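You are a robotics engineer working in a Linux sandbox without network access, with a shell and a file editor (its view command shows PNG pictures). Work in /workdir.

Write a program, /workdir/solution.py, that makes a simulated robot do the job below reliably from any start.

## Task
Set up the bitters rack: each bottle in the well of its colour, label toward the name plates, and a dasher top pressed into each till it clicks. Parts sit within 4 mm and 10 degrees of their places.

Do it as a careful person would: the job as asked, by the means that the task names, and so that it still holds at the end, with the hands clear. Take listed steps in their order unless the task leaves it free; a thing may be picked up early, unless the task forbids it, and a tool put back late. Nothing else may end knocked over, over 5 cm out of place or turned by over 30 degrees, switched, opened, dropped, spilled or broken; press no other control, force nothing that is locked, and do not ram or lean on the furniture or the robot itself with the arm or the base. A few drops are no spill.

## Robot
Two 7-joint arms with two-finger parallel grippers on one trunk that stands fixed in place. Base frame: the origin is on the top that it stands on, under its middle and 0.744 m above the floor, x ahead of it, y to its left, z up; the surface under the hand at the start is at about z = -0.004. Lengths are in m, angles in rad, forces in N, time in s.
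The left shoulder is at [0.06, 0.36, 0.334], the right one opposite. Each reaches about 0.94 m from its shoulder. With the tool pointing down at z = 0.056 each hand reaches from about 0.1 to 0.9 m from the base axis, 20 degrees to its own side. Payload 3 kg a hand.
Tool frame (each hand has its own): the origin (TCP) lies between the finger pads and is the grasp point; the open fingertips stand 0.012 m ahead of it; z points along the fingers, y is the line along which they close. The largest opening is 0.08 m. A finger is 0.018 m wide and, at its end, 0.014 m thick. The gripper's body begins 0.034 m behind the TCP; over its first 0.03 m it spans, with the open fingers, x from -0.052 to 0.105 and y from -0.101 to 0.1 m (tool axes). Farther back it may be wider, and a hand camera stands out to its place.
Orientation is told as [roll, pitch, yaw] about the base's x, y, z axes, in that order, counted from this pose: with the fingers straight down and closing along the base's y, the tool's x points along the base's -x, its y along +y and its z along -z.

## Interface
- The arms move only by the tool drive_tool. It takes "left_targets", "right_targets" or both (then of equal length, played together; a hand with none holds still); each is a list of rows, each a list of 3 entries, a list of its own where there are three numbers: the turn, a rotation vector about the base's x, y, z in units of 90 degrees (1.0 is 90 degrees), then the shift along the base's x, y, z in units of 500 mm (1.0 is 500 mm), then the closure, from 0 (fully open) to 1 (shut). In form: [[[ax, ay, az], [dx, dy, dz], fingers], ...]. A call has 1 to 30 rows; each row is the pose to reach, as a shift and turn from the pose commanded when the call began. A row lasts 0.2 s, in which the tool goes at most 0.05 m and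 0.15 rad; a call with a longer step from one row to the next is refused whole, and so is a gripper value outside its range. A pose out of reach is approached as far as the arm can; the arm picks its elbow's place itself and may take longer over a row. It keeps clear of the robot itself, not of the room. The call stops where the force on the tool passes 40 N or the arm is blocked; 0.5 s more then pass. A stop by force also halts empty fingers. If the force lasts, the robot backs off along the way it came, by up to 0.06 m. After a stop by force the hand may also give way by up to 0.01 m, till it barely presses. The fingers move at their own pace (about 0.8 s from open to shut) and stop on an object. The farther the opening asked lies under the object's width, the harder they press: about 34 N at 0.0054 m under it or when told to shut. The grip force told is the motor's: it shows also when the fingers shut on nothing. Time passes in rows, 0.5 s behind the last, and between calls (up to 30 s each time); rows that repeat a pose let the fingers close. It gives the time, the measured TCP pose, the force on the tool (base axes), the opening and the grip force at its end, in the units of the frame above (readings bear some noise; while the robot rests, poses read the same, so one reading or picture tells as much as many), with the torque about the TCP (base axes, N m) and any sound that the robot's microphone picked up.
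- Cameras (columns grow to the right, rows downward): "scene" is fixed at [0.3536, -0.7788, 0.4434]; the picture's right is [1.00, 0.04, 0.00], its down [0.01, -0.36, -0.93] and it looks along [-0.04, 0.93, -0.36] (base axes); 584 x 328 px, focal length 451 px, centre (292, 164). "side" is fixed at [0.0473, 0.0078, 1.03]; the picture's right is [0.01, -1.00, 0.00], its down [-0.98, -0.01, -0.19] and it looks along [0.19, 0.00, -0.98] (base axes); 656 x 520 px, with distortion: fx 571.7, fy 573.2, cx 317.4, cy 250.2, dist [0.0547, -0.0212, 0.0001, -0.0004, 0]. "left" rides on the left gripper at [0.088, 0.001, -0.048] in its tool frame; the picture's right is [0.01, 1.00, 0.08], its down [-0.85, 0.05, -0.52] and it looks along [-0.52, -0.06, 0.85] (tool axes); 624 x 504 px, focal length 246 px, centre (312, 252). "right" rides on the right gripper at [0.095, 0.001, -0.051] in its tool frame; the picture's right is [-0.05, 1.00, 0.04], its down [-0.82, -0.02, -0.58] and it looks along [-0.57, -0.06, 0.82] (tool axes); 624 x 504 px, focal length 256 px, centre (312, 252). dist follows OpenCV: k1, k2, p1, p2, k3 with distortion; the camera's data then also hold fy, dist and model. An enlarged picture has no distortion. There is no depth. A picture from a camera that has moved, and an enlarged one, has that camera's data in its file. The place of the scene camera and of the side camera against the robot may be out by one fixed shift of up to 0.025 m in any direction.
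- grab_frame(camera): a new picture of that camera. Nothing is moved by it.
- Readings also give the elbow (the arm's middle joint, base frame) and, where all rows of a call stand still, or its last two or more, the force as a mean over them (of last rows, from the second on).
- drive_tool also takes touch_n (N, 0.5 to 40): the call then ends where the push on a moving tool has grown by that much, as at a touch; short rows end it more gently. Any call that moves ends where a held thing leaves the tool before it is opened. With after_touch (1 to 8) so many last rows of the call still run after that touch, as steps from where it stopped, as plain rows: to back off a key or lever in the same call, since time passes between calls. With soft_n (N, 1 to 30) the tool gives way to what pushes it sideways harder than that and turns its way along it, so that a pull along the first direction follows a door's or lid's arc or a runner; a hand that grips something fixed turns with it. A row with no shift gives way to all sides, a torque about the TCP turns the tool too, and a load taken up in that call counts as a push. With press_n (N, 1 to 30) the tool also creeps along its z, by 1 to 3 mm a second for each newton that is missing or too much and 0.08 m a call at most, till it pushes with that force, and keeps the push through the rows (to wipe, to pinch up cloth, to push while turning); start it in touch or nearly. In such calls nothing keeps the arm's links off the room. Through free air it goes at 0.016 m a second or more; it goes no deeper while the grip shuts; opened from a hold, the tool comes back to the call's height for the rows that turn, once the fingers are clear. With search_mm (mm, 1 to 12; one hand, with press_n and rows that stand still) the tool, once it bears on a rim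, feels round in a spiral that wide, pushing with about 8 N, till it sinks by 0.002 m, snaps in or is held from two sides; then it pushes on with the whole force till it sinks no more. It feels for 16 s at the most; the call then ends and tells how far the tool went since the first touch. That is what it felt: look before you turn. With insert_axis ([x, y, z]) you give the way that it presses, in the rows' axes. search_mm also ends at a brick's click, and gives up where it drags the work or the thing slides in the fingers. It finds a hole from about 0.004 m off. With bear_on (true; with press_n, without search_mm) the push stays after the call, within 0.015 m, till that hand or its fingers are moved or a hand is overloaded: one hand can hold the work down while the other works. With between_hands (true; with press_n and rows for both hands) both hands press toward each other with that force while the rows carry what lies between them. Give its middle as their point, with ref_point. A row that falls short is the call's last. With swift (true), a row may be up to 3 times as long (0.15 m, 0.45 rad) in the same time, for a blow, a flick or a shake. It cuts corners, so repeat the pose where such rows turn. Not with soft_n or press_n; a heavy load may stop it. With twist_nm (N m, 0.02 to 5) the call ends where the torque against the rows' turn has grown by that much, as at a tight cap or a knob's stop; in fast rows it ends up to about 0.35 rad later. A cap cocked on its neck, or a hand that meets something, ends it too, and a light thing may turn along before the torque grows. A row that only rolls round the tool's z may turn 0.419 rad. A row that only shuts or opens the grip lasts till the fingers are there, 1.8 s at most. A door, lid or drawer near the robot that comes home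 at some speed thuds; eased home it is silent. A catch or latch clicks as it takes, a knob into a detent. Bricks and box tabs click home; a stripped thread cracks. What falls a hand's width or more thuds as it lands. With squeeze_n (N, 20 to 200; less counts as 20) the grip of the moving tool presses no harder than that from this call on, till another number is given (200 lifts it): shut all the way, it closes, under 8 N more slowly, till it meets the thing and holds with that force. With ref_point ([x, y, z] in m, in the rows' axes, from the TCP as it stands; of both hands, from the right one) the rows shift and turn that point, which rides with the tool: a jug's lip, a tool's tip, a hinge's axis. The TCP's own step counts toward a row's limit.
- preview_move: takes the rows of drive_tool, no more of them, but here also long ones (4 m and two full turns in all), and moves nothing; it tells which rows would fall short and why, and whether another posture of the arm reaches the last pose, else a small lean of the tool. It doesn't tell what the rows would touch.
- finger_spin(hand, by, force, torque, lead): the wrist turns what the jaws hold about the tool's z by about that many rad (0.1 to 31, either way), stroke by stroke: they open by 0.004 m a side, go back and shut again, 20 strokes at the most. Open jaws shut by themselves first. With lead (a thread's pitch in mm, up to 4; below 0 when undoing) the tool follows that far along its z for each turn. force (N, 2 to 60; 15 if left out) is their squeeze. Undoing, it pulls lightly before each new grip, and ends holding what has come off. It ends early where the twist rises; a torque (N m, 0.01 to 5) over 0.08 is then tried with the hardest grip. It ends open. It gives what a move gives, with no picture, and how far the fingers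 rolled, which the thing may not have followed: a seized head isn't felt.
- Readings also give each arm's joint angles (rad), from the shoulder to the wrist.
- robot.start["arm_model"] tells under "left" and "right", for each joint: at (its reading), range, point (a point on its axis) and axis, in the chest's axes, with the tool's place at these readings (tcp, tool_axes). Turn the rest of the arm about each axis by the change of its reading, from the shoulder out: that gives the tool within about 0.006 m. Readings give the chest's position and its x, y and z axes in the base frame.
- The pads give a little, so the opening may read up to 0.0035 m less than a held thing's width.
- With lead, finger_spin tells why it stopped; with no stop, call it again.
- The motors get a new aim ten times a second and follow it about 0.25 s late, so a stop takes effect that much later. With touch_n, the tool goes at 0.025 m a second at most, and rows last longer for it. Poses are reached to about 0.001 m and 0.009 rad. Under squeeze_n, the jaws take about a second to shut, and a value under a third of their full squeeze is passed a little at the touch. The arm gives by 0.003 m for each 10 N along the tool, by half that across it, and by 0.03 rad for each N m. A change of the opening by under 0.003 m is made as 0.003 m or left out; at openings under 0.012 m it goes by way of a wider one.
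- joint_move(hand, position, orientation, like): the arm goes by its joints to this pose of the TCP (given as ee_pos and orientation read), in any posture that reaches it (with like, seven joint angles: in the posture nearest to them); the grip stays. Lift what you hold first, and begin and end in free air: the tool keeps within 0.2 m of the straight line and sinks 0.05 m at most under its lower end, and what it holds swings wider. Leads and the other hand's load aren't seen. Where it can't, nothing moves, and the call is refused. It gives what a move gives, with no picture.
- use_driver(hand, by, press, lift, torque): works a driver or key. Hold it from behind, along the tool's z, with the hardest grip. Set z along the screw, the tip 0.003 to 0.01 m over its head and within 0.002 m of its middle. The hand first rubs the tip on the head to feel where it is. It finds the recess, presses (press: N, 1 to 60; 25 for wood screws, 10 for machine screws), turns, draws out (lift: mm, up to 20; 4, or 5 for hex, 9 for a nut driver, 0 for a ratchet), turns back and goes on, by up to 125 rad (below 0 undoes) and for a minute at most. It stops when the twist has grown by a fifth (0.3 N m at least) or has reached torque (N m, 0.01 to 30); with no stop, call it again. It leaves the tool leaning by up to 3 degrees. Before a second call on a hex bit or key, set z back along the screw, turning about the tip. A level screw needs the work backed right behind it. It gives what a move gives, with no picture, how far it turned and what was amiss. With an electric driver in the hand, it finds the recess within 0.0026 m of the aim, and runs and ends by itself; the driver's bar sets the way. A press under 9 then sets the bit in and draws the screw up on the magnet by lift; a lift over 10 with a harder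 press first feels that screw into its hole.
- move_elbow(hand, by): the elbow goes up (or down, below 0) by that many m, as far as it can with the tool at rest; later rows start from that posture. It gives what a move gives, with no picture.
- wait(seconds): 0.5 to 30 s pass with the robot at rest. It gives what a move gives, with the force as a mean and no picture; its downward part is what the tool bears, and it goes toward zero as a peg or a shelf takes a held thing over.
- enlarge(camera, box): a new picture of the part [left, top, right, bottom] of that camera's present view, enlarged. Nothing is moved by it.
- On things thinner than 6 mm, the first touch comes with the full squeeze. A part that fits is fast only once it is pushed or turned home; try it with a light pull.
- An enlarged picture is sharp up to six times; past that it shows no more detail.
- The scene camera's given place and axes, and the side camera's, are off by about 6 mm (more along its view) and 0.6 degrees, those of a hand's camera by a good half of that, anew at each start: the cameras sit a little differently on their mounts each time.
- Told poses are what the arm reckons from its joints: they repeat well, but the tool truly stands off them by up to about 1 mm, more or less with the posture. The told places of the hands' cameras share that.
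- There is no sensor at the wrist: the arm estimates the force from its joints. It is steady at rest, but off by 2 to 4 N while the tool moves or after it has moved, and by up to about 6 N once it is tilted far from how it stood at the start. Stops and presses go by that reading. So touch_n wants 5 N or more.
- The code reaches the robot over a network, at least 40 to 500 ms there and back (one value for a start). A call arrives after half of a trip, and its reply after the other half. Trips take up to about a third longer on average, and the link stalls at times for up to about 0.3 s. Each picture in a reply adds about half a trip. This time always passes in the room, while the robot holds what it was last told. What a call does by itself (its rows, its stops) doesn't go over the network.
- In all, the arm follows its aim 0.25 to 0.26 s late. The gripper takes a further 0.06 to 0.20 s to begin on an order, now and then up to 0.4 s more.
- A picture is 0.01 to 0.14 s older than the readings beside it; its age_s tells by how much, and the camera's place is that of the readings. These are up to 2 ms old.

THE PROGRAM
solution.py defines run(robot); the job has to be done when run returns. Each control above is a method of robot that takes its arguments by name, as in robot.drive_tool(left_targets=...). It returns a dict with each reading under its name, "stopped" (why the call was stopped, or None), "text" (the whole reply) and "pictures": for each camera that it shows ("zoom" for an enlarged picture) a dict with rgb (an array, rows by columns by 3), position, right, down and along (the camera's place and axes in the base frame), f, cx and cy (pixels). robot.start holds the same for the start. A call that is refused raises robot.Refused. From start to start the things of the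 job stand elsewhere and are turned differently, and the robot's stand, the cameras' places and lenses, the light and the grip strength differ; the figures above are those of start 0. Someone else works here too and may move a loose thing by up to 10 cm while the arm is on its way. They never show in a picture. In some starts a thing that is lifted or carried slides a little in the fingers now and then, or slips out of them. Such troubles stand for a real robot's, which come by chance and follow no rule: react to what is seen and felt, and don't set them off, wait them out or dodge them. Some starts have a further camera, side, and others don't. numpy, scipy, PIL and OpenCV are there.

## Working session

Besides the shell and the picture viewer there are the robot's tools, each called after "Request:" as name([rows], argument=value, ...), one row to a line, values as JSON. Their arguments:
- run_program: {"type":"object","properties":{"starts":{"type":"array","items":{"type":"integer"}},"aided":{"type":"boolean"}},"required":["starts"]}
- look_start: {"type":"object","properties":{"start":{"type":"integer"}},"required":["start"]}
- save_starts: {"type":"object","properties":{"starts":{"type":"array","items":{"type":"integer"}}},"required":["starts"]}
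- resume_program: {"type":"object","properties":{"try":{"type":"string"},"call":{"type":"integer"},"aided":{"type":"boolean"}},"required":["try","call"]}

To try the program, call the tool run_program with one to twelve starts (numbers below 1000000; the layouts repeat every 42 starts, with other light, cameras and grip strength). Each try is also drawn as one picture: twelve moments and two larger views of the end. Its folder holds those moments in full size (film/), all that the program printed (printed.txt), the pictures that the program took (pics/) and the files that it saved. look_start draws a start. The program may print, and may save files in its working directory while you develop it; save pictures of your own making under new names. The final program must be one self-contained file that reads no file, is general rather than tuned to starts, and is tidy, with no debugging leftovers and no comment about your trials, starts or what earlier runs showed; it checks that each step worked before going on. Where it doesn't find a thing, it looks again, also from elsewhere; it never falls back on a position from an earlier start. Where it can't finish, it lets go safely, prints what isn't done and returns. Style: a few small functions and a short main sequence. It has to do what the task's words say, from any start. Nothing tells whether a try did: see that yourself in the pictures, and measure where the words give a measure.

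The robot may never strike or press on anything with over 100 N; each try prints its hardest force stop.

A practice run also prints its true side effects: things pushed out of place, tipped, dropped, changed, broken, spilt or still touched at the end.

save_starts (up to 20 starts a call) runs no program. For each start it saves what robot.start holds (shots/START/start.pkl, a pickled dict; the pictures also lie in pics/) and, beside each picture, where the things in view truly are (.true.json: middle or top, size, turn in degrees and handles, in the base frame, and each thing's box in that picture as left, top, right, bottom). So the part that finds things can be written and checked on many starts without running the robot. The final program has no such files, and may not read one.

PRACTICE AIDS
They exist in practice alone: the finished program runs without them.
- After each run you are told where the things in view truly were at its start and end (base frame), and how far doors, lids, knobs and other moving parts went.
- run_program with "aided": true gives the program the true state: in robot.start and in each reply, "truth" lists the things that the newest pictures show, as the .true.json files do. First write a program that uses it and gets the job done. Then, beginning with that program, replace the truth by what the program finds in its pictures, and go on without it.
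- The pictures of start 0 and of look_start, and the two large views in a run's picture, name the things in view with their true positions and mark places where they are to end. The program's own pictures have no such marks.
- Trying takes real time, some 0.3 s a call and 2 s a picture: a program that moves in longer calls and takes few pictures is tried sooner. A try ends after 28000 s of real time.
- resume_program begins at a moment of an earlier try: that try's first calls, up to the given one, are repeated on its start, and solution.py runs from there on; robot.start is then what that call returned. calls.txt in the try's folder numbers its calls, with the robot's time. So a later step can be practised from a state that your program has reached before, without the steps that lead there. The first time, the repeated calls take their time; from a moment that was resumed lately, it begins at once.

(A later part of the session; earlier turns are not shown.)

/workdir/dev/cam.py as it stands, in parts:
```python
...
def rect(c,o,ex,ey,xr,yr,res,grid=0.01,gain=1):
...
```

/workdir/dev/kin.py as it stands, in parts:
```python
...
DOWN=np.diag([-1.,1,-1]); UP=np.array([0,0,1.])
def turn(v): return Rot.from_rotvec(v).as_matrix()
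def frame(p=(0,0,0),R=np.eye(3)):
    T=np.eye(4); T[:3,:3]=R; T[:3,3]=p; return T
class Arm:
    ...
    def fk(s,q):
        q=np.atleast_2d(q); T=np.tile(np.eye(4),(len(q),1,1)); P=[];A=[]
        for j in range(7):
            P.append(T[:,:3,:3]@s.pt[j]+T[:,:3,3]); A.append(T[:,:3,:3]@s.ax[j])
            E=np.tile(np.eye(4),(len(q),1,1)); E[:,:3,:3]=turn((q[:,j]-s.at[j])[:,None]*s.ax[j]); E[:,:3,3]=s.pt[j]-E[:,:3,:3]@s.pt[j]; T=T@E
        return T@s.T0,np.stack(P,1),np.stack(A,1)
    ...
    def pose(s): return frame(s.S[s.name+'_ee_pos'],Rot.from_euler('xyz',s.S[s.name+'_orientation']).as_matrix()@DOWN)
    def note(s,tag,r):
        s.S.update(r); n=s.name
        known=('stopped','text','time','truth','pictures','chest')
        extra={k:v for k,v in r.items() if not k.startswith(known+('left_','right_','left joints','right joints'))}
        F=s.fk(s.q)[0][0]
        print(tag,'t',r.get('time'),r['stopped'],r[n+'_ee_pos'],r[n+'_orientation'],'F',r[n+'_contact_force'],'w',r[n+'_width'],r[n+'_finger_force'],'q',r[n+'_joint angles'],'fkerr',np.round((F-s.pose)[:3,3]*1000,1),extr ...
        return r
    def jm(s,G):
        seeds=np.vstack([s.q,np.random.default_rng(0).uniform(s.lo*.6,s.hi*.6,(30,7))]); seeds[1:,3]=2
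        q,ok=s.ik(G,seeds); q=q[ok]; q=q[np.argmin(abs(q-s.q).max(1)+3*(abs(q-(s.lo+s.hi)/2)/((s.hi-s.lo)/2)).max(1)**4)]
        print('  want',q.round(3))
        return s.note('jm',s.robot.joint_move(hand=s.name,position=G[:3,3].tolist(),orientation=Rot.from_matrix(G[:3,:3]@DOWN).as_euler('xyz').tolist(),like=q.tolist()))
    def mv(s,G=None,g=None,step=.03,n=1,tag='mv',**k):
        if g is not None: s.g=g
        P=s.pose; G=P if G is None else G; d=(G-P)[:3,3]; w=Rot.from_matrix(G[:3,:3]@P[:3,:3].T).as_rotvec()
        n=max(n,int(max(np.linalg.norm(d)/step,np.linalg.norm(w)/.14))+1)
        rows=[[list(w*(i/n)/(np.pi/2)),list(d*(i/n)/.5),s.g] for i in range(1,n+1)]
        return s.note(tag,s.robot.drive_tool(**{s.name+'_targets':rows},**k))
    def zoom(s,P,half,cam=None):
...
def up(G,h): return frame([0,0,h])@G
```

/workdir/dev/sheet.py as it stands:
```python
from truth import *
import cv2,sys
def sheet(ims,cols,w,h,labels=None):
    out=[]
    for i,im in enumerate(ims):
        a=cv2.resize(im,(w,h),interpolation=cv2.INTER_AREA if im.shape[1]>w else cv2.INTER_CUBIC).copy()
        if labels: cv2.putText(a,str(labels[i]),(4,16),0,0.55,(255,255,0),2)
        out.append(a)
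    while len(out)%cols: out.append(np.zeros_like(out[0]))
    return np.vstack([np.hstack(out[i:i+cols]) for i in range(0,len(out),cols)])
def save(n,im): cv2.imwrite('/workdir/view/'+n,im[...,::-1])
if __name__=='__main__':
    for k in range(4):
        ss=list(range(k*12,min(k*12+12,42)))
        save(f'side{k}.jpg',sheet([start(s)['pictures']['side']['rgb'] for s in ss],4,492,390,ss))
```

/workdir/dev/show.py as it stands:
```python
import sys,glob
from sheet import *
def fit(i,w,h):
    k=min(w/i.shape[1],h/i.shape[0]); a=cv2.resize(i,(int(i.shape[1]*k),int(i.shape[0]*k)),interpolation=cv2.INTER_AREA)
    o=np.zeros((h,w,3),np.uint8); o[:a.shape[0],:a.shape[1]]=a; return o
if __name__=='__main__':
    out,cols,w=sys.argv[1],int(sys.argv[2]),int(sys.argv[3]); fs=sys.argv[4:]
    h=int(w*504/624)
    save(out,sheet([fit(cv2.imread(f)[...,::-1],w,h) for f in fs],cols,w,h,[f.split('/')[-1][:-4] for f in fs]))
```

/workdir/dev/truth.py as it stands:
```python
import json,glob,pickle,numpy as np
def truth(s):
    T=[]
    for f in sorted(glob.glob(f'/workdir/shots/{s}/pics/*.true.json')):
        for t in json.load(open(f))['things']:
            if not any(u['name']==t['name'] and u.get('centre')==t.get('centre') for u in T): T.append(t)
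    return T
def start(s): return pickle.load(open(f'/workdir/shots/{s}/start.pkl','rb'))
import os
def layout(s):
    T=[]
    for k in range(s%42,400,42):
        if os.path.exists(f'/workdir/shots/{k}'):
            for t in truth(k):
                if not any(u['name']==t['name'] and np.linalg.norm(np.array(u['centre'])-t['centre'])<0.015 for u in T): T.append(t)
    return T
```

View /workdir/view/a.jpg

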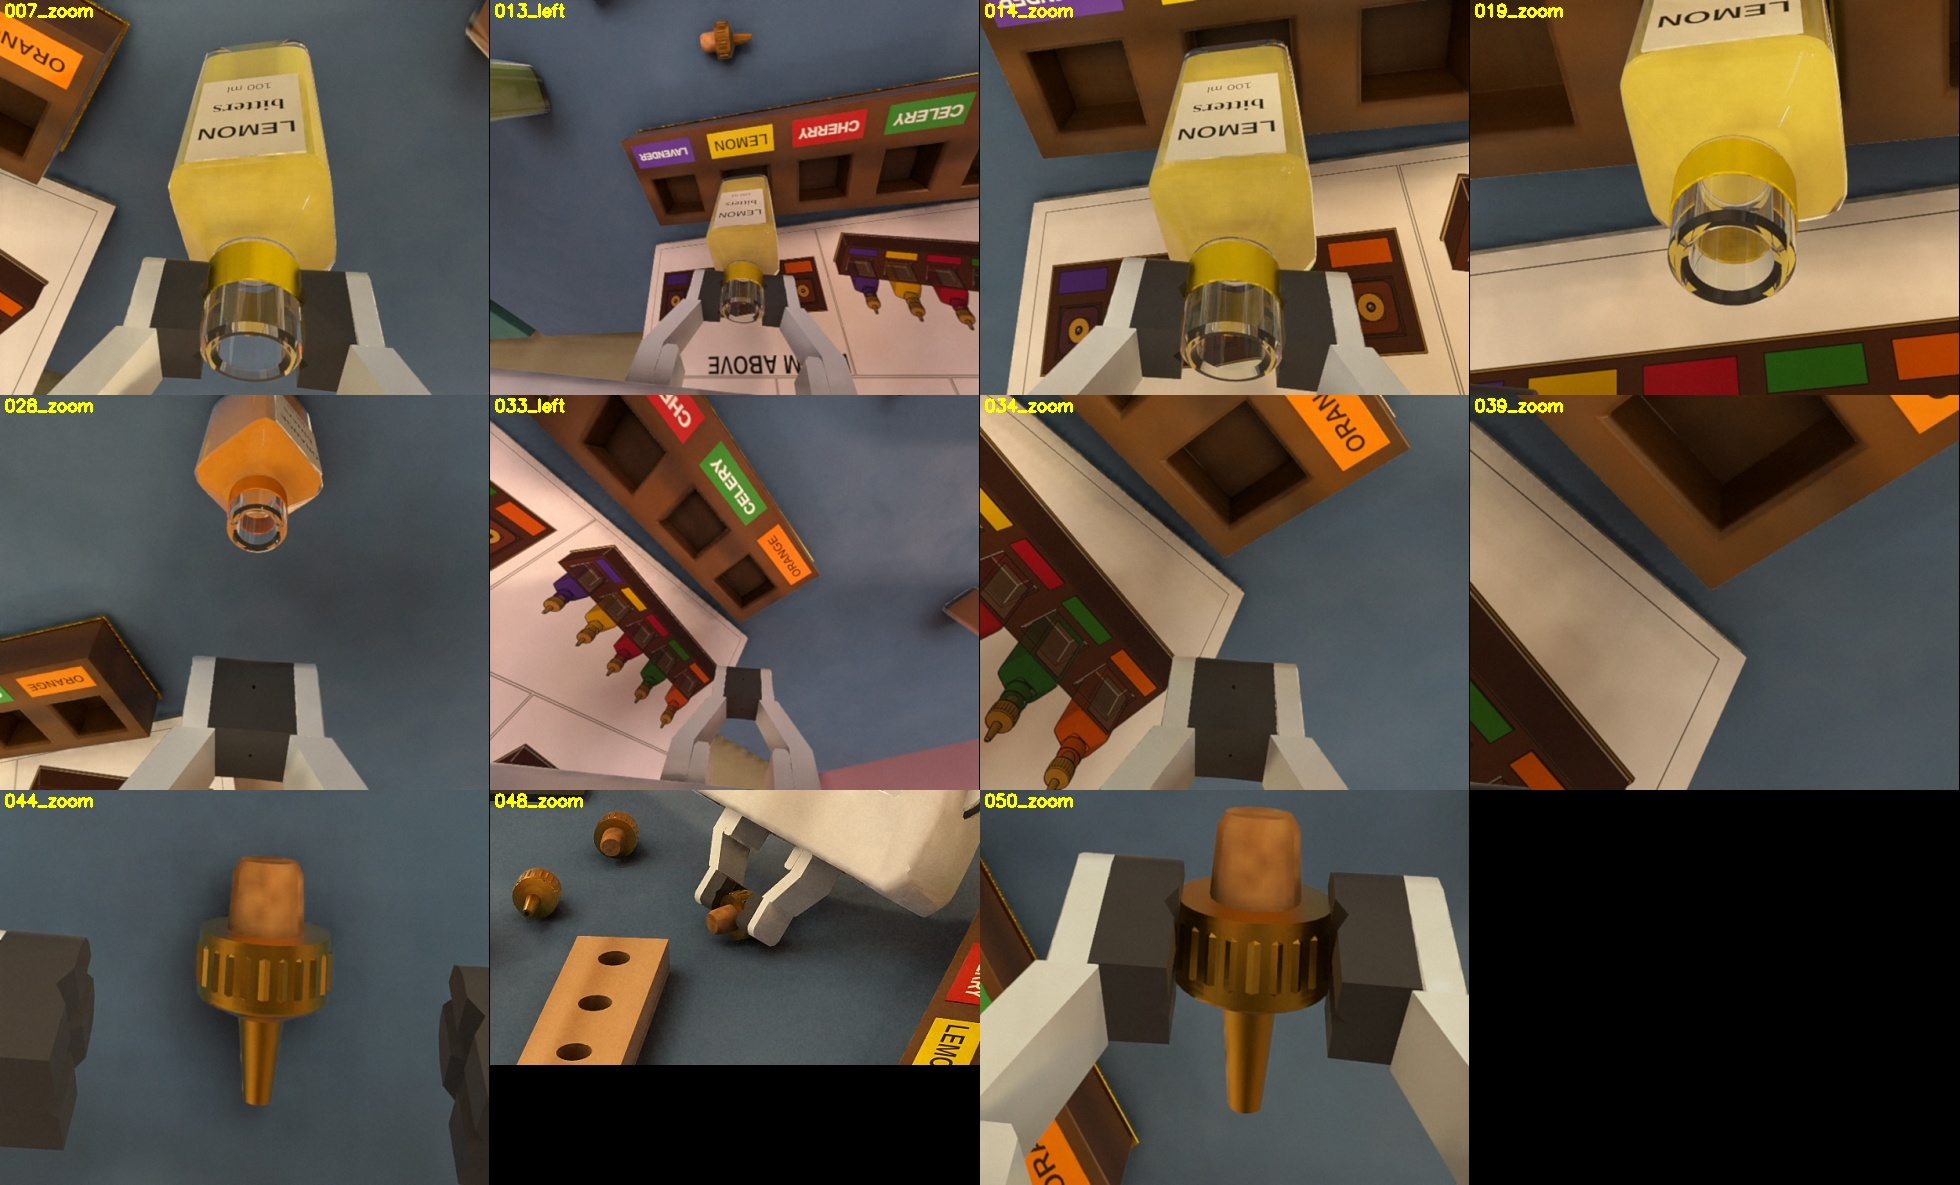

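```bash
cd /workdir && python3 - <<'E'
s=open('dev/kin.py').read()
s=s.replace("print(tag,'t',r.get('time'),r['stopped'],r[n+'_ee_pos'],r[n+'_orientation'],'F',r[n+'_contact_force'],'w',r[n+'_width'],r[n+'_finger_force'],'q',r[n+'_joint angles'],'fkerr',np.round((F-s.pose)[:3,3]*1000,1),extra)",
"print(tag,r.get('time'),(r['stopped'] or '')[:70],r[n+'_ee_pos'],'F',r[n+'_contact_force'],'w',r[n+'_width'],r[n+'_joint angles'] if tag in('jm','cart') else '',extra or '')")
open('dev/kin.py','w').write(s)
E
cat dev/kin.py > solution.py; cat >> solution.py <<'E'
def run(robot):
    L=Arm(robot,'left'); Rr=Arm(robot,'right'); z0=-.004
    def tj(a,G,tag):
        try: a.jm(G); print('OK',tag); return True
        except robot.Refused as e: print('REFUSED',tag,e)
    rack=frame([.403,-.018,z0],turn(UP*np.radians(-103)))
    tj(Rr,frame([.3,-.7,.4],turn(-UP)@DOWN),'park')
    for z in (.3,.1,.06,.04,.025): tj(L,frame([.5,.45,z],DOWN),f'table {z}')
    L.mv(up(L.pose,.2))
    for xy,yaw,k,ty in (([.377,.228],-62,1,0.3),([.1,.078],-80,0,-.6)):
        B=frame(xy+[z0],turn(UP*np.radians(yaw)))
        G=frame(xy+[z0+.099],turn(UP*ty)@DOWN)
        if k==0: G=G@frame(R=turn([0,0,.9])@turn([0,.4,0]))
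        grip=np.linalg.inv(B)@G
        for h in (.2,.1,.05,.03): tj(L,up(G,h),f'bottle {h}')
        L.mv(G); L.mv(g=1,tag='close')
        W=rack@frame([.0698*k,.0124,0.013])@grip
        L.mv(up(G,.16)); tj(L,up(W,.13),'over'); tj(L,up(W,.05),'low'); L.mv(up(W,.04))
        L.mv(up(W,-.005),step=.005,touch_n=8,tag='lower'); L.mv(g=.4,tag='open'); L.mv(up(W,.06)); L.zoom(W[:3,3],60); L.mv(up(W,.2))
    for (xy,yaw),k,mode in ((([.262,.102],40),1,0),(([.285,-.062],73),0,1)):
        neck=(rack@[.0698*k,.0124,0,1])[:3]
        a=turn(UP*np.radians(yaw))[:,0]; O=frame(xy+[.007],np.array([UP,np.cross(a,UP),a]).T)
        th=np.radians(40); R=turn([0,np.pi/2-th,0])@np.diag([1.,-1,-1])
        grip=frame([.006,0,-.001],R); G=O@grip
        tj(L,up(G,.2),'top'); L.mv(up(G,.04),.45); L.mv(G,step=.005,touch_n=6); L.mv(g=1,tag='close'); L.mv(up(G,.2)); L.zoom(L.pose[:3,3],70)
        P=frame(neck+[0,0,.117+.019],turn(UP*np.radians(167)))@grip
        tj(L,up(P,.08),'ins') or tj(L,up(P,.2),'ins high') or L.mv(up(P,.08),tag='cart')
        L.mv(up(P,.008)); L.mv(up(P,.005)); L.zoom(L.pose[:3,3]-UP*.01,80); L.zoom(L.pose[:3,3],28,'scene')
        L.mv(up(P,-.02),step=.002,touch_n=6,tag='touch');  L.zoom(L.pose[:3,3]-UP*.01,80)
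        if mode==0:
            L.mv(n=3,press_n=28,search_mm=4,insert_axis=[0,0,-1],tag='search'); L.zoom(L.pose[:3,3]-UP*.01,80); L.zoom(L.pose[:3,3],28,'scene')
        Q=L.pose
        L.mv(g=.45,tag='open'); L.mv(L.pose@frame([0,0,-.04])); L.zoom(Q[:3,3],60); L.mv(up(L.pose,.06))
        V=frame(neck+[0,0,.18],DOWN); L.mv(up(V,.03)); L.mv(V,g=1); L.mv(up(V,-.04),step=.002,touch_n=6,tag='touch2')
        for i in range(3): L.mv(up(L.pose,-.006),step=.001,touch_n=8,tag='push')
        L.mv(up(V,.03)); L.mv(g=0); L.zoom(Q[:3,3],45)
E
```

```text
(no output)
```

Request:
run_program(starts=[0], aided=true)

```text
start 0: the program ran to its end; ended at 174 s after 95 calls; force stops 0; side effects: none; picture: runs/007_start0/film.png
truly, at the start (base frame, m): bitters rack middle [0.403, -0.018, 0.015], turned -103.0 degrees; orange bitters bottle middle [0.324, 0.339, 0.048], turned -173.0 degrees; celery bitters bottle middle [0.239, -0.256, 0.048], turned -32.0 degrees; cherry bitters bottle middle [0.1, 0.078, 0.048], turned -80.0 degrees; lemon bitters bottle middle [0.377, 0.228, 0.048], turned -62.0 degrees; lavender bitters bottle middle [0.012, -0.129, 0.048], turned 47.0 degrees; dasher top middle [0.262, 0.102, 0.007], turned 40.0 degrees; dasher top middle [0.187, 0.195, 0.007], turned 89.0 degrees; dasher top middle [0.159, 0.118, 0.007], turned -92.0 degrees; dasher top middle [0.087, -0.072, 0.007], turned -158.0 degrees; dasher top middle [0.285, -0.062, 0.007], turned 73.0 degrees; leaflet middle [0.59, -0.052, 0.134], turned -99.0 degrees
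truly, at the end (base frame, m): bitters rack middle [0.403, -0.018, 0.015], turned -103.0 degrees; orange bitters bottle middle [0.324, 0.339, 0.048], turned -173.0 degrees; celery bitters bottle middle [0.239, -0.256, 0.048], turned -32.0 degrees; cherry bitters bottle middle [0.415, -0.022, 0.061], turned -103.0 degrees; lemon bitters bottle middle [0.4, -0.089, 0.061], turned -103.0 degrees; lavender bitters bottle middle [0.012, -0.129, 0.048], turned 47.0 degrees; dasher top middle [0.4, -0.089, 0.122], turned 168.0 degrees; dasher top middle [0.187, 0.195, 0.007], turned 89.0 degrees; dasher top middle [0.159, 0.118, 0.007], turned -92.0 degrees; dasher top middle [0.087, -0.072, 0.007], turned -158.0 degrees; dasher top middle [0.285, -0.062, 0.007], turned 73.0 degrees; leaflet middle [0.59, -0.052, 0.134], turned -99.0 degrees; dasher block middle [0.204, -0.042, 0.004], turned -93.0 degrees
and): the force on the tool changed by as much [0.2858, -0.0634, 0.0513] F [-1.2, -3.2, 1.0] w 0.0441  {'stops so far': 2}
close 133.8  [0.2857, -0.0631, 0.051] F [0.6, -2.2, 0.1] w 0.0  {'stops so far': 2}
mv 136.1  [0.2849, -0.0631, 0.2128] F [1.0, -2.5, 0.7] w 0.0  {'stops so far': 2}
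   truth []
  want [-0.635 -1.067  1.824  2.465  1.769  0.17  -0.397]
REFUSED ins it found no way there; nothing moved
  want [-0.368 -0.804  1.389  2.607  0.782  0.142  0.23 ]
jm 140.2  [0.409, -0.0199, 0.331] F [0.0, -0.7, 0.2] w 0.0 [-0.358, -0.78, 1.374, 2.616, 0.714, 0.127, 0.281] {'stops so far': 2}
OK ins high
mv 142.8  [0.4091, -0.0185, 0.1383] F [-1.1, -0.1, 0.1] w 0.0  {'stops so far': 2}
mv 144.0  [0.4096, -0.0195, 0.1365] F [-1.2, -1.0, -0.3] w 0.0  {'stops so far': 2}
   truth [('cherry b', [0.415, -0.022, 0.061], -103.0, 0), ('dasher t', [0.4, -0.089, 0.122], 168.0, 0)]
   truth [('cherry b', [0.415, -0.022, 0.061], -103.0, 0), ('dasher t', [0.4, -0.089, 0.122], 168.0, 0)]
touch 147.7 stopped in row 7 (left hand): the force on the tool changed by as much [0.4089, -0.0201, 0.1278] F [-2.2, -0.4, 2.5] w 0.0  {'stops so far': 2}
   truth [('cherry b', [0.415, -0.022, 0.061], -103.0, 0), ('lemon bi', [0.4, -0.089, 0.061], -103.0, 0), ('dasher t', [0.4, -0.089, 0.122], 168.0, 0)]
open 150.1  [0.4092, -0.02, 0.1277] F [-1.2, 0.2, 0.1] w 0.0445  {'stops so far': 2}
mv 151.5  [0.3795, -0.0123, 0.1532] F [-0.5, -2.0, -0.3] w 0.0445  {'stops so far': 2}
   truth [('cherry b', [0.415, -0.022, 0.061], -103.0, 0), ('dasher t', [0.4, -0.089, 0.122], 168.0, 0)]
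mv 153.7  [0.3792, -0.0125, 0.2138] F [-2.3, 0.7, -1.5] w 0.0445  {'stops so far': 2}
mv 156.2  [0.4153, -0.0211, 0.2057] F [-0.3, 0.7, 1.7] w 0.0445  {'stops so far': 2}
mv 158.0  [0.4151, -0.021, 0.176] F [-1.0, 1.1, 1.2] w 0.0  {'stops so far': 2}
touch2 163.2  [0.4153, -0.0214, 0.1356] F [-0.7, -0.2, 0.5] w 0.0  {'stops so far': 2}
push 165.6  [0.415, -0.0208, 0.1301] F [-1.3, -0.3, 1.2] w 0.0  {'stops so far': 2}
push 168.0  [0.415, -0.0209, 0.1254] F [-1.5, 0.6, 6.9] w 0.0  {'stops so far': 2}
push 169.9 stopped in row 5 (left hand): the force on the tool changed by as much [0.4154, -0.0212, 0.1254] F [0.1, -0.2, 1.6] w 0.0  {'stops so far': 2}
mv 171.6  [0.4144, -0.0202, 0.2064] F [-0.5, 0.7, 0.0] w 0.0  {'stops so far': 2}
mv 173.5  [0.4146, -0.0202, 0.206] F [-1.0, 0.8, 0.4] w 0.0798  {'stops so far': 2}
   truth [('cherry b', [0.415, -0.022, 0.061], -103.0, 0), ('dasher t', [0.4, -0.089, 0.122], 168.0, 0)]
```

```bash
cd /workdir && grep -E "^(OK|REF)" runs/007_start0/printed.txt | tr '\n' ';'; echo; awk '/OK top/{c++} c>=1' runs/007_start0/printed.txt | head -44 | cut -c1-330; cd dev; P=../runs/007_start0/pics; python3 show.py a.jpg 4 490 $(ls $P/*.png | grep -v /000 | sed -n '2p;4,9p;$p')
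```

```text
OK park;OK table 0.3;OK table 0.1;OK table 0.06;OK table 0.04;OK table 0.025;OK bottle 0.2;OK bottle 0.1;OK bottle 0.05;OK bottle 0.03;OK over;OK low;OK bottle 0.2;OK bottle 0.1;OK bottle 0.05;OK bottle 0.03;OK over;OK low;OK top;REFUSED ins it found no way there; nothing moved;REFUSED ins high it found no way there; nothing moved;OK top;REFUSED ins it found no way there; nothing moved;OK ins high;
OK top
mv 70.2  [0.2614, 0.1006, 0.0531] F [0.2, -1.2, 1.2] w 0.0445  
mv 73.0  [0.2612, 0.102, 0.0132] F [0.7, -1.7, 2.3] w 0.0445  
close 74.6  [0.2608, 0.102, 0.013] F [0.7, -2.0, 2.4] w 0.0205  
mv 77.0  [0.2617, 0.1011, 0.2137] F [1.3, -1.8, 0.4] w 0.0205  
   truth [('dasher t', [0.262, 0.101, 0.208], 46.0, 91)]
  want [-0.646 -1.084  1.857  2.378  1.366  0.162  0.042]
REFUSED ins it found no way there; nothing moved
  want [-0.47  -1.006  1.506  2.424  0.929  0.33   0.25 ]
REFUSED ins high it found no way there; nothing moved
cart 83.0  [0.3932, -0.0879, 0.2107] F [0.0, -0.3, 0.6] w 0.0205 [-0.719, -0.829, 1.894, 2.491, 0.667, -0.063, 0.562] 
mv 84.5  [0.3936, -0.0865, 0.1383] F [-2.5, -1.6, 1.6] w 0.0205  
mv 86.0  [0.3933, -0.0874, 0.1366] F [-1.7, 0.2, -0.6] w 0.0205  
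   truth [('lemon bi', [0.399, -0.088, 0.061], -103.0, 0), ('dasher t', [0.399, -0.089, 0.137], 167.0, 1)]
   truth [('lemon bi', [0.399, -0.088, 0.061], -103.0, 0), ('dasher t', [0.399, -0.089, 0.137], 167.0, 1)]
touch 90.4 stopped in row 10 (left hand): the force on the tool changed by as muc [0.3932, -0.0878, 0.1216] F [-1.5, -0.2, 1.3] w 0.0205  {'the left forearm leant on something, up to 6 N': ''}
   truth [('cherry b', [0.415, -0.022, 0.061], -103.0, 0), ('lemon bi', [0.399, -0.088, 0.062], -103.0, 0), ('dasher t', [0.399, -0.089, 0.122], 166.0, 1)]
search 100.0 stopped in row 3 (left hand): the arm was blocked (hand on something o [0.3925, -0.0912, 0.1223] F [-0.6, -0.8, 1.3] w 0.0205  {'left hand out of reach, approached as far as the arm can': "row 3 (row 3: the arm would meet the robot's body; short by 0.0 m and 0.0 rad)", 'the left tool went since the first touch': [-0
   truth [('cherry b', [0.415, -0.022, 0.061], -103.0, 0), ('lemon bi', [0.399, -0.09, 0.062], -104.0, 2), ('dasher t', [0.398, -0.092, 0.123], 167.0, 1)]
   truth [('lemon bi', [0.399, -0.09, 0.062], -104.0, 2), ('dasher t', [0.398, -0.092, 0.123], 167.0, 1)]
open 102.8  [0.3923, -0.0911, 0.1222] F [-1.1, -1.3, 0.0] w 0.0437  {'stops so far': 1}
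mv 105.0 stopped in row 2 (left hand): the arm was blocked (arm near the robot' [0.3919, -0.0908, 0.1222] F [-1.3, 0.3, -0.5] w 0.0437  {'stops so far': 2}
   truth [('lemon bi', [0.4, -0.088, 0.061], -104.0, 0), ('dasher t', [0.4, -0.088, 0.122], 168.0, 0)]
mv 107.2  [0.392, -0.0909, 0.1816] F [0.2, -1.2, -0.7] w 0.0437  {'stops so far': 2}
mv 109.6  [0.3989, -0.0889, 0.2066] F [1.4, 0.0, 0.6] w 0.0437  {'stops so far': 2}
mv 111.5  [0.4002, -0.0889, 0.1756] F [-1.0, 0.7, 1.8] w 0.0  {'stops so far': 2}
touch2 115.2 stopped in row 13 (left hand): the force on the tool changed by as muc [0.3993, -0.0895, 0.1535] F [-1.0, 0.4, 2.3] w 0.0  {'stops so far': 2}
push 117.4 stopped in row 6 (left hand): the force on the tool changed by as much [0.4002, -0.0893, 0.1538] F [-0.2, -0.3, 3.1] w 0.0  {'stops so far': 2}
push 119.6 stopped in row 6 (left hand): the force on the tool changed by as much [0.4001, -0.0897, 0.1538] F [-1.0, 0.6, 2.2] w 0.0  {'stops so far': 2}
push 121.8 stopped in row 6 (left hand): the force on the tool changed by as much [0.4, -0.0892, 0.1538] F [0.6, 0.0, 2.8] w 0.0  {'stops so far': 2}
mv 123.2  [0.3988, -0.0878, 0.2059] F [-0.1, 0.1, -0.2] w 0.0  {'stops so far': 2}
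mv 124.9  [0.3988, -0.0879, 0.2056] F [-0.4, -0.2, -0.2] w 0.0802  {'stops so far': 2}
   truth [('lemon bi', [0.4, -0.088, 0.061], -104.0, 0), ('dasher t', [0.399, -0.088, 0.122], 168.0, 0)]
  want [-0.904  0.251  1.956  2.619  1.125  0.309  1.243]
jm 127.9  [0.2839, -0.0626, 0.2131] F [0.8, -1.8, 0.7] w 0.0802 [-0.867, 0.281, 1.923, 2.627, 1.1, 0.281, 1.258] {'stops so far': 2}
OK top
mv 130.4  [0.285, -0.0638, 0.0523] F [0.8, -2.3, 1.7] w 0.0441  {'stops so far': 2}
mv 131.9 stopped in row 2 (left hand): the force on the tool changed by as much [0.2858, -0.0634, 0.0513] F [-1.2, -3.2, 1.0] w 0.0441  {'stops so far': 2}
close 133.8  [0.2857, -0.0631, 0.051] F [0.6, -2.2, 0.1] w 0.0  {'stops so far': 2}
mv 136.1  [0.2849, -0.0631, 0.2128] F [1.0, -2.5, 0.7] w 0.0  {'stops so far': 2}
   truth []
  want [-0.635 -1.067  1.824  2.465  1.769  0.17  -0.397]
REFUSED ins it found no way there; nothing moved
  want [-0.368 -0.804  1.389  2.607  0.782  0.142  0.23 ]
```

View /workdir/view/a.jpg

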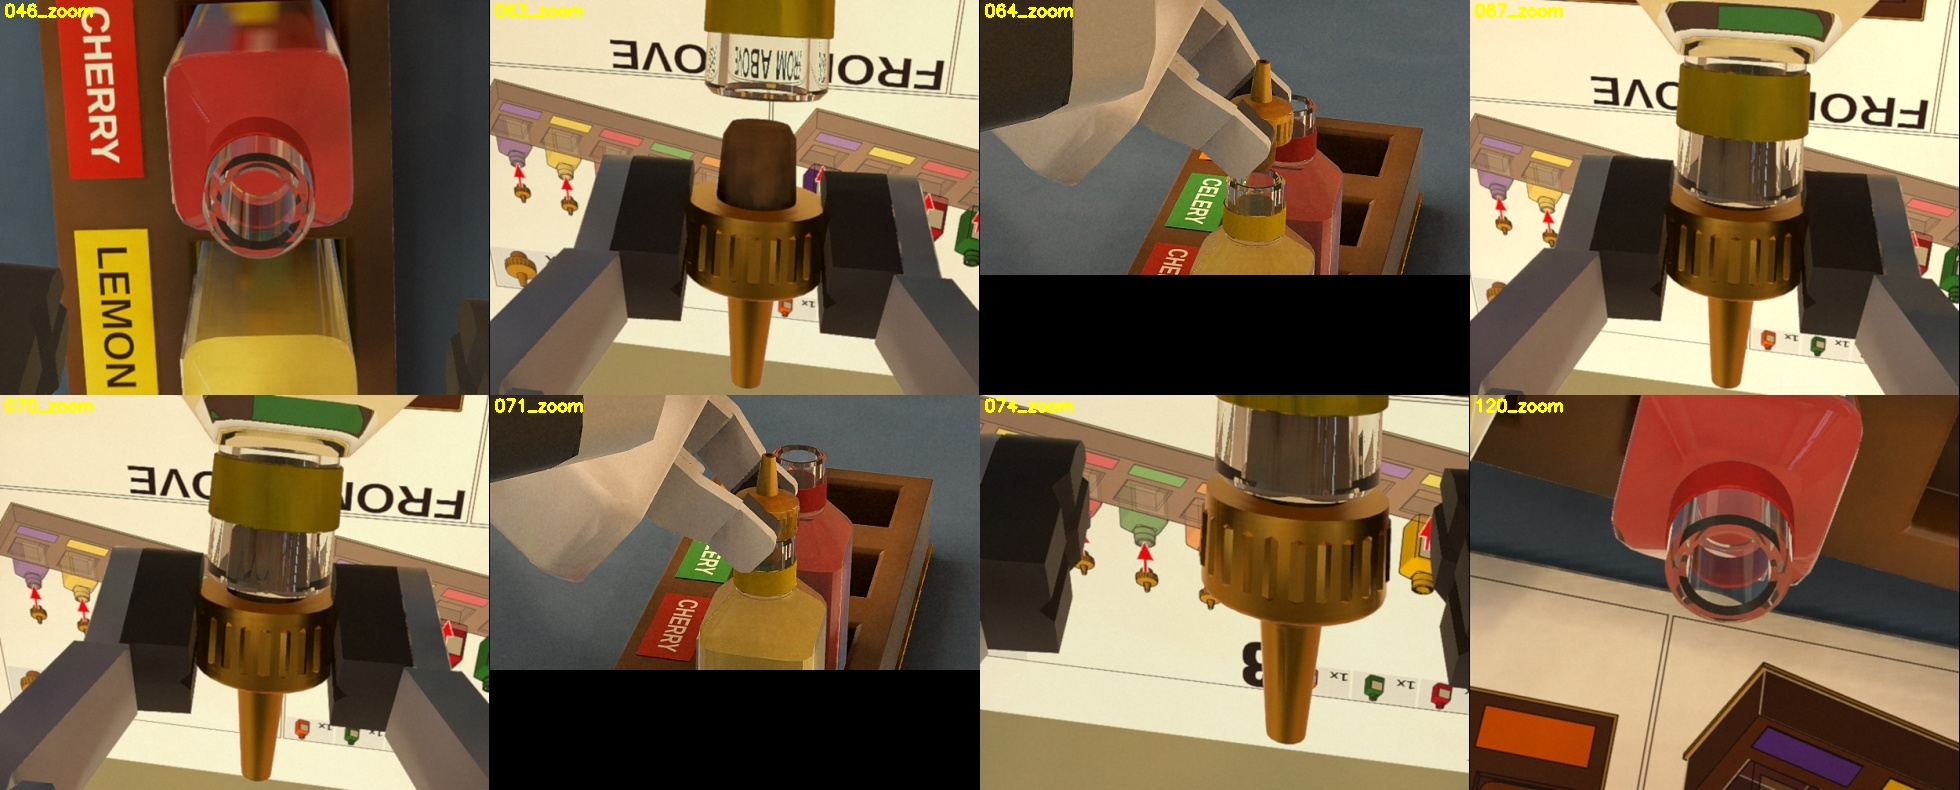

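```bash
cd /workdir/dev && grep "^search" ../runs/007_start0/printed.txt | cut -c300-900; python3 -c "
from kin import *; from truth import *; from cam import *; from sheet import *
class R: start=start(0)
a=Arm(R,'left'); print(a.fk([-0.719, -0.829, 1.894, 2.491, 0.667, -0.063, 0.562])[1].round(3)); print(a.fk([-0.47,-1.006,1.506,2.424,0.929,0.33,0.25])[1].round(3)[0,2:5]);print(a.fk([-0.358, -0.78, 1.374, 2.616, 0.714, 0.127, 0.281])[1].round(3)[0,2:5])
from show import fit
ims=[start(8)['pictures']['side']['rgb']]+[start(s)['pictures']['scene']['rgb'] for s in (4,14,25,50,51,56,6,9,22,28,52)]
save('a.jpg',sheet([fit(i,490,300) for i in ims],4,490,300,[8,4,14,25,50,51,56,6,9,22,28,52]))
"
```

```text
ent since the first touch': [-0.0008, -0.0035, 0.0008], 'stops so far': 1}
[[[ 0.06   0.36   0.334]
  [ 0.06   0.36   0.334]
  [-0.115  0.207  0.547]
  [-0.077  0.136  0.528]
  [ 0.203  0.005  0.285]
  [ 0.203  0.005  0.285]
  [ 0.319 -0.07   0.274]]]
[[-0.178  0.239  0.503]
 [-0.138  0.167  0.507]
 [ 0.191 -0.018  0.399]]
[[-0.148  0.282  0.558]
 [-0.109  0.21   0.57 ]
 [ 0.207  0.052  0.399]]
```

View /workdir/view/a.jpg

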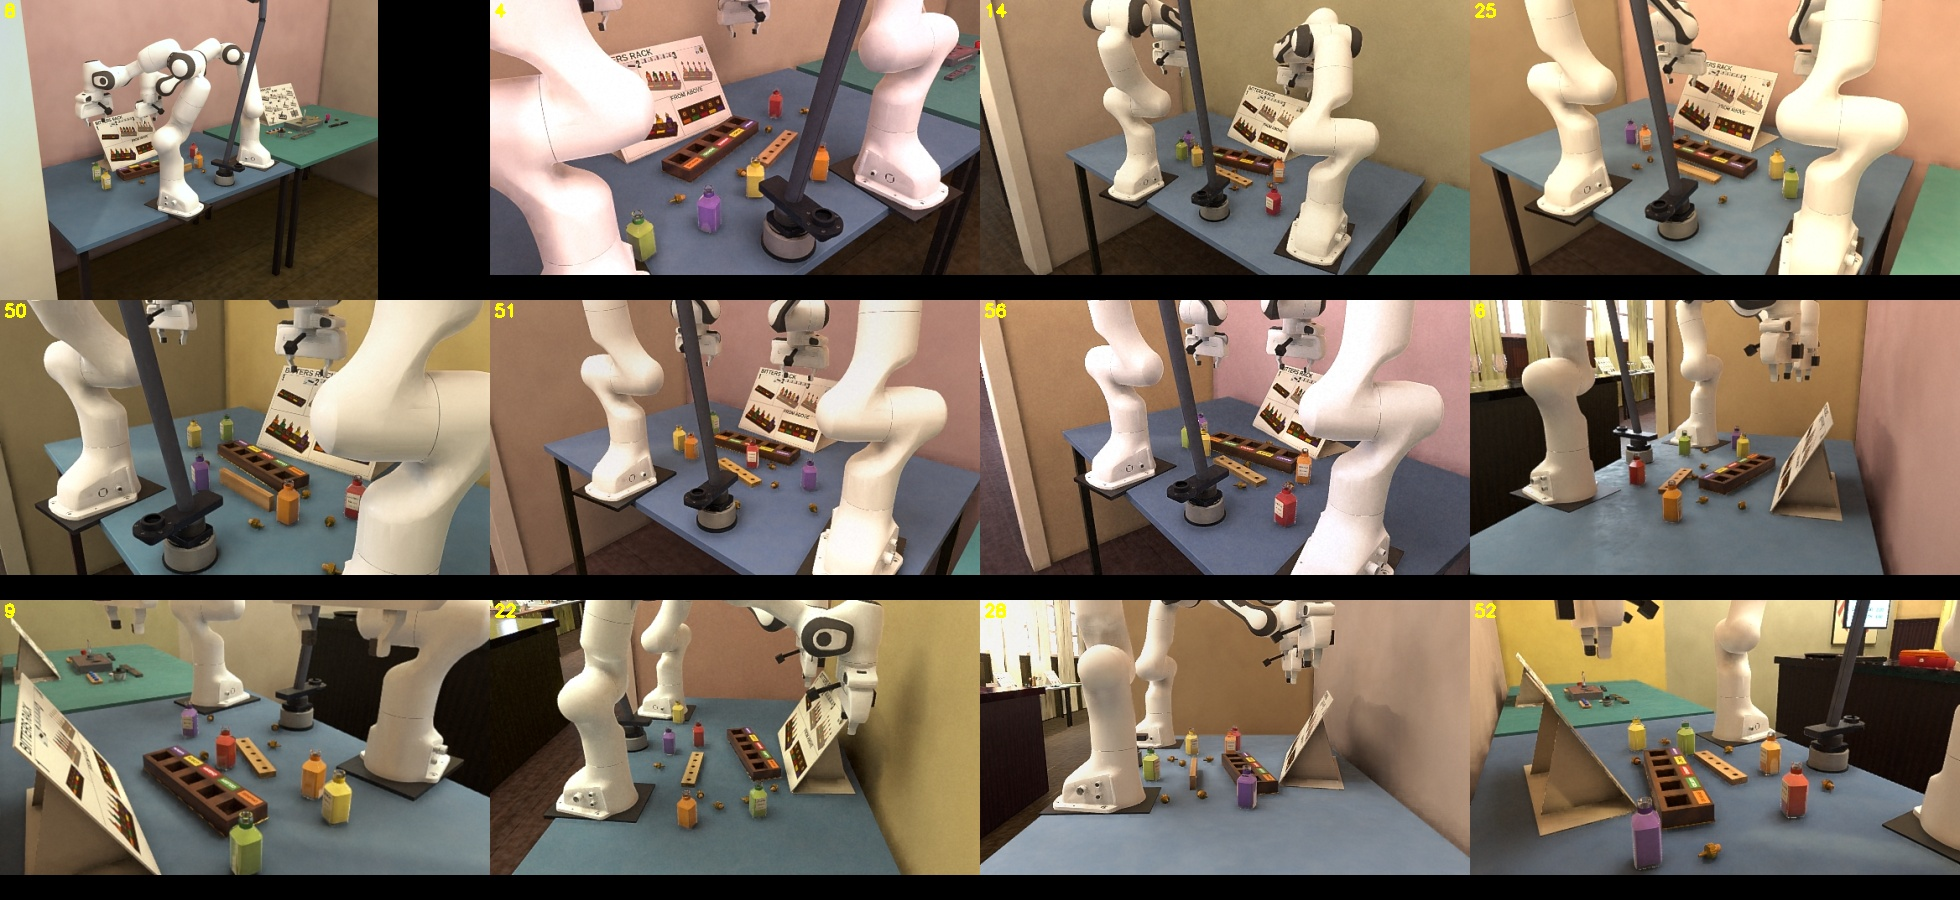

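```bash
cd /workdir/dev && python3 -c "
from truth import *; from cam import *; from sheet import *
ims=[rect(start(s)['pictures'][c],[0,0,0],[1,0,0],[0,0,1],(-.3,.2),(-.05,1.15),.0015,grid=.05,gain=1.5) for s,c in ((8,'side'),(25,'scene'))]
b=[rect(start(s)['pictures'][c],[0,y,0],[1,0,0],[0,0,1],(-.15,.2),(-.03,.29),.0008,grid=.02,gain=1.8)[:400] for s,c,y in ((52,'scene',0),(9,'scene',0),(50,'scene',0),(28,'scene',-.36))]
c=[rect(start(s)['pictures']['side'],[0,y,z],[0,-1,0],[1,0,0],(-.16,.16),(-.14,.18),.0008,grid=.02,gain=g)[:400] for s,y,z,g in ((0,0,.08,2.),(0,.36,0,1))]
save('a.jpg',np.hstack([i[:800] for i in ims]+[np.vstack(b[:2]),np.vstack(b[2:]),np.vstack(c)]))
"
```

```text
(no output)
```

View /workdir/view/a.jpg

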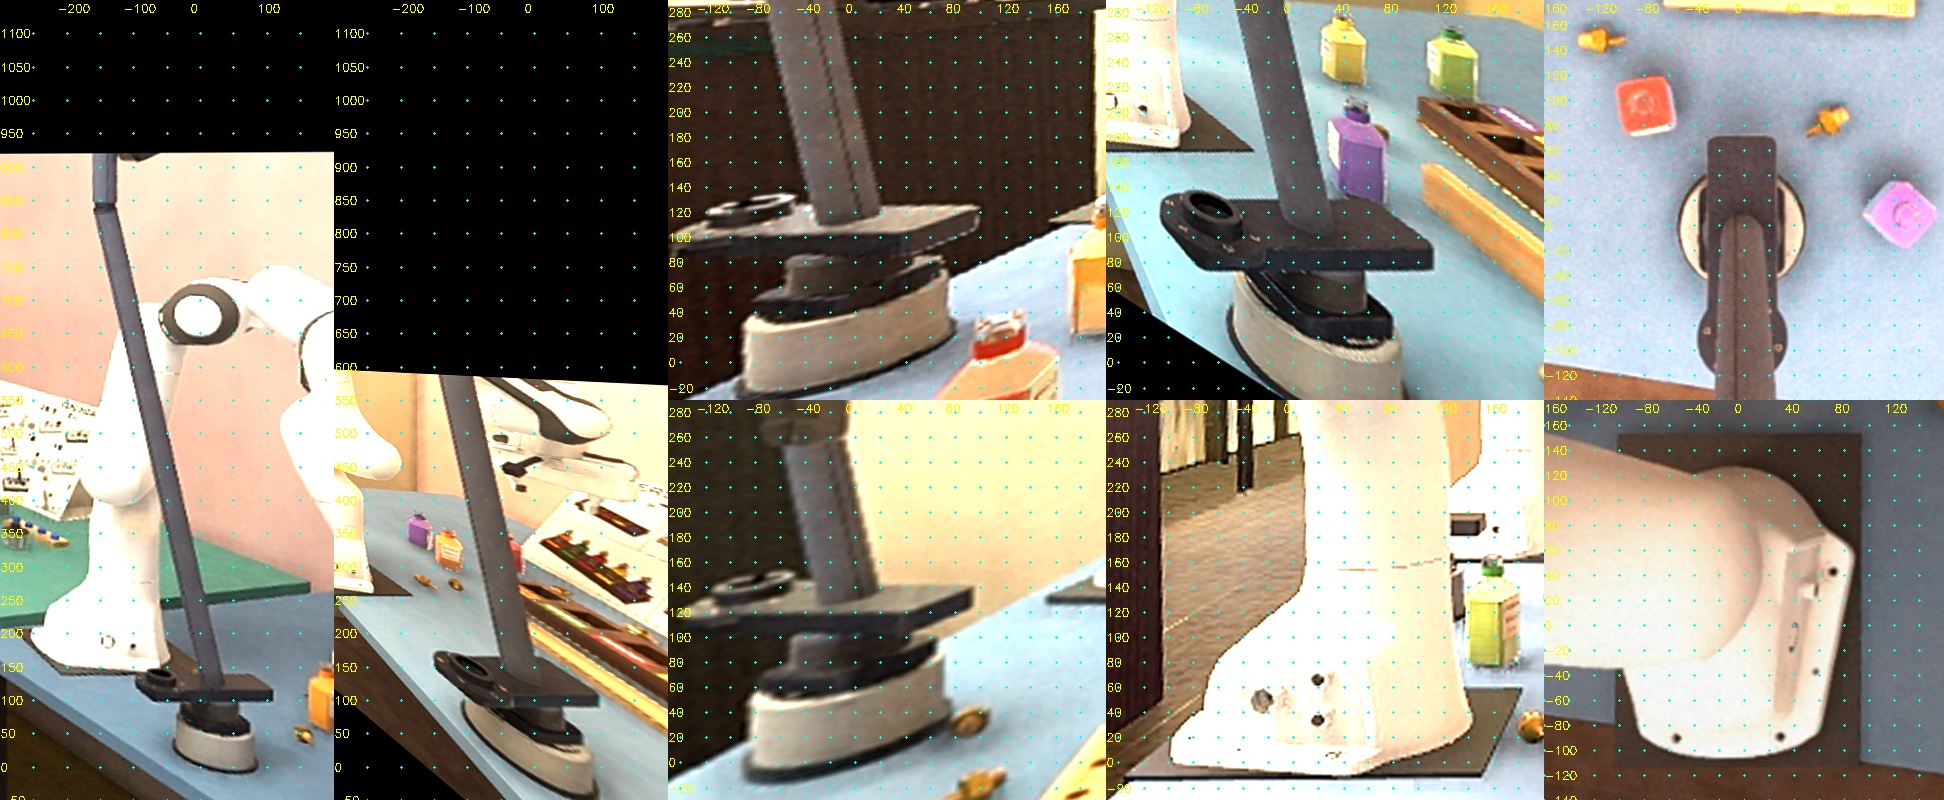

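```bash
cd /workdir
cat dev/kin.py > solution.py; cat >> solution.py <<'E'
def run(robot):
    import pickle
    print(list(robot.start))
    L=Arm(robot,'left'); Rr=Arm(robot,'right'); z0=-.004
    def tj(a,G,tag):
        try: a.jm(G); print('OK',tag); return True
        except robot.Refused as e: print('REFUSED',tag,e)
    def tr(P):
        r=robot.grab_frame(camera='scene')
        print('   truth',[(t['name'][:8],t['centre'],t['yaw'],t['tilt']) for t in r['truth'] if np.linalg.norm(np.array(t['centre'])-P)<.09])
    rack=frame([.403,-.018,z0],turn(UP*np.radians(-103)))
    V=frame([.399,-.088,.16],DOWN); L.mv(g=1); L.mv(V)
    r=L.mv(up(V,-.02),step=.001,touch_n=30,tag='press'); print(r['text'][-300:])
    L.mv(up(V,.1),g=0); tr(V[:3,3])
    tj(L,frame([.3,.7,.4],turn(UP)@DOWN),'park')
    L=Rr
    xy,yaw,k=[.187,.195],89,0
    xy,yaw,k=[.159,.118],-92,0
    neck=(rack@[.0698*k,.0124,0,1])[:3]
    a=turn(UP*np.radians(yaw))[:,0]; O=frame(xy+[.007],np.array([UP,np.cross(a,UP),a]).T)
    th=np.radians(40); R=turn([0,np.pi/2-th,0])@np.diag([1.,-1,-1])
    grip=frame([.006,0,-.001],R); G=O@grip
    tj(L,up(G,.2),'top'); L.mv(up(G,.04),.45); L.mv(G,step=.005,touch_n=6); L.mv(g=1,tag='close'); L.mv(up(G,.2))
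    P=frame(neck+[0,0,.117+.019],turn(UP*np.radians(200)))@grip
    tj(L,up(P,.08),'ins') or L.mv(up(P,.08),tag='cart')
    for d in ([.002,0,0],[-.003,0,0],[0,.004,0],[0,0,0]):
        Q=frame(d)@P
        L.mv(up(Q,.008)); L.mv(up(Q,.005)); tr(P[:3,3])
        L.mv(up(Q,-.02),step=.002,touch_n=6,tag='touch'); tr(P[:3,3])
    r=L.mv(up(L.pose,-.012),step=.001,touch_n=30,tag='press'); tr(P[:3,3])
    L.mv(g=.45,tag='open'); L.mv(L.pose@frame([0,0,-.04])); tr(P[:3,3])
E
```

```text
(no output)
```

Request:
resume_program(try="007_start0", call=94, aided=true)

```text
refused: call: 1 to 92 in that try
```

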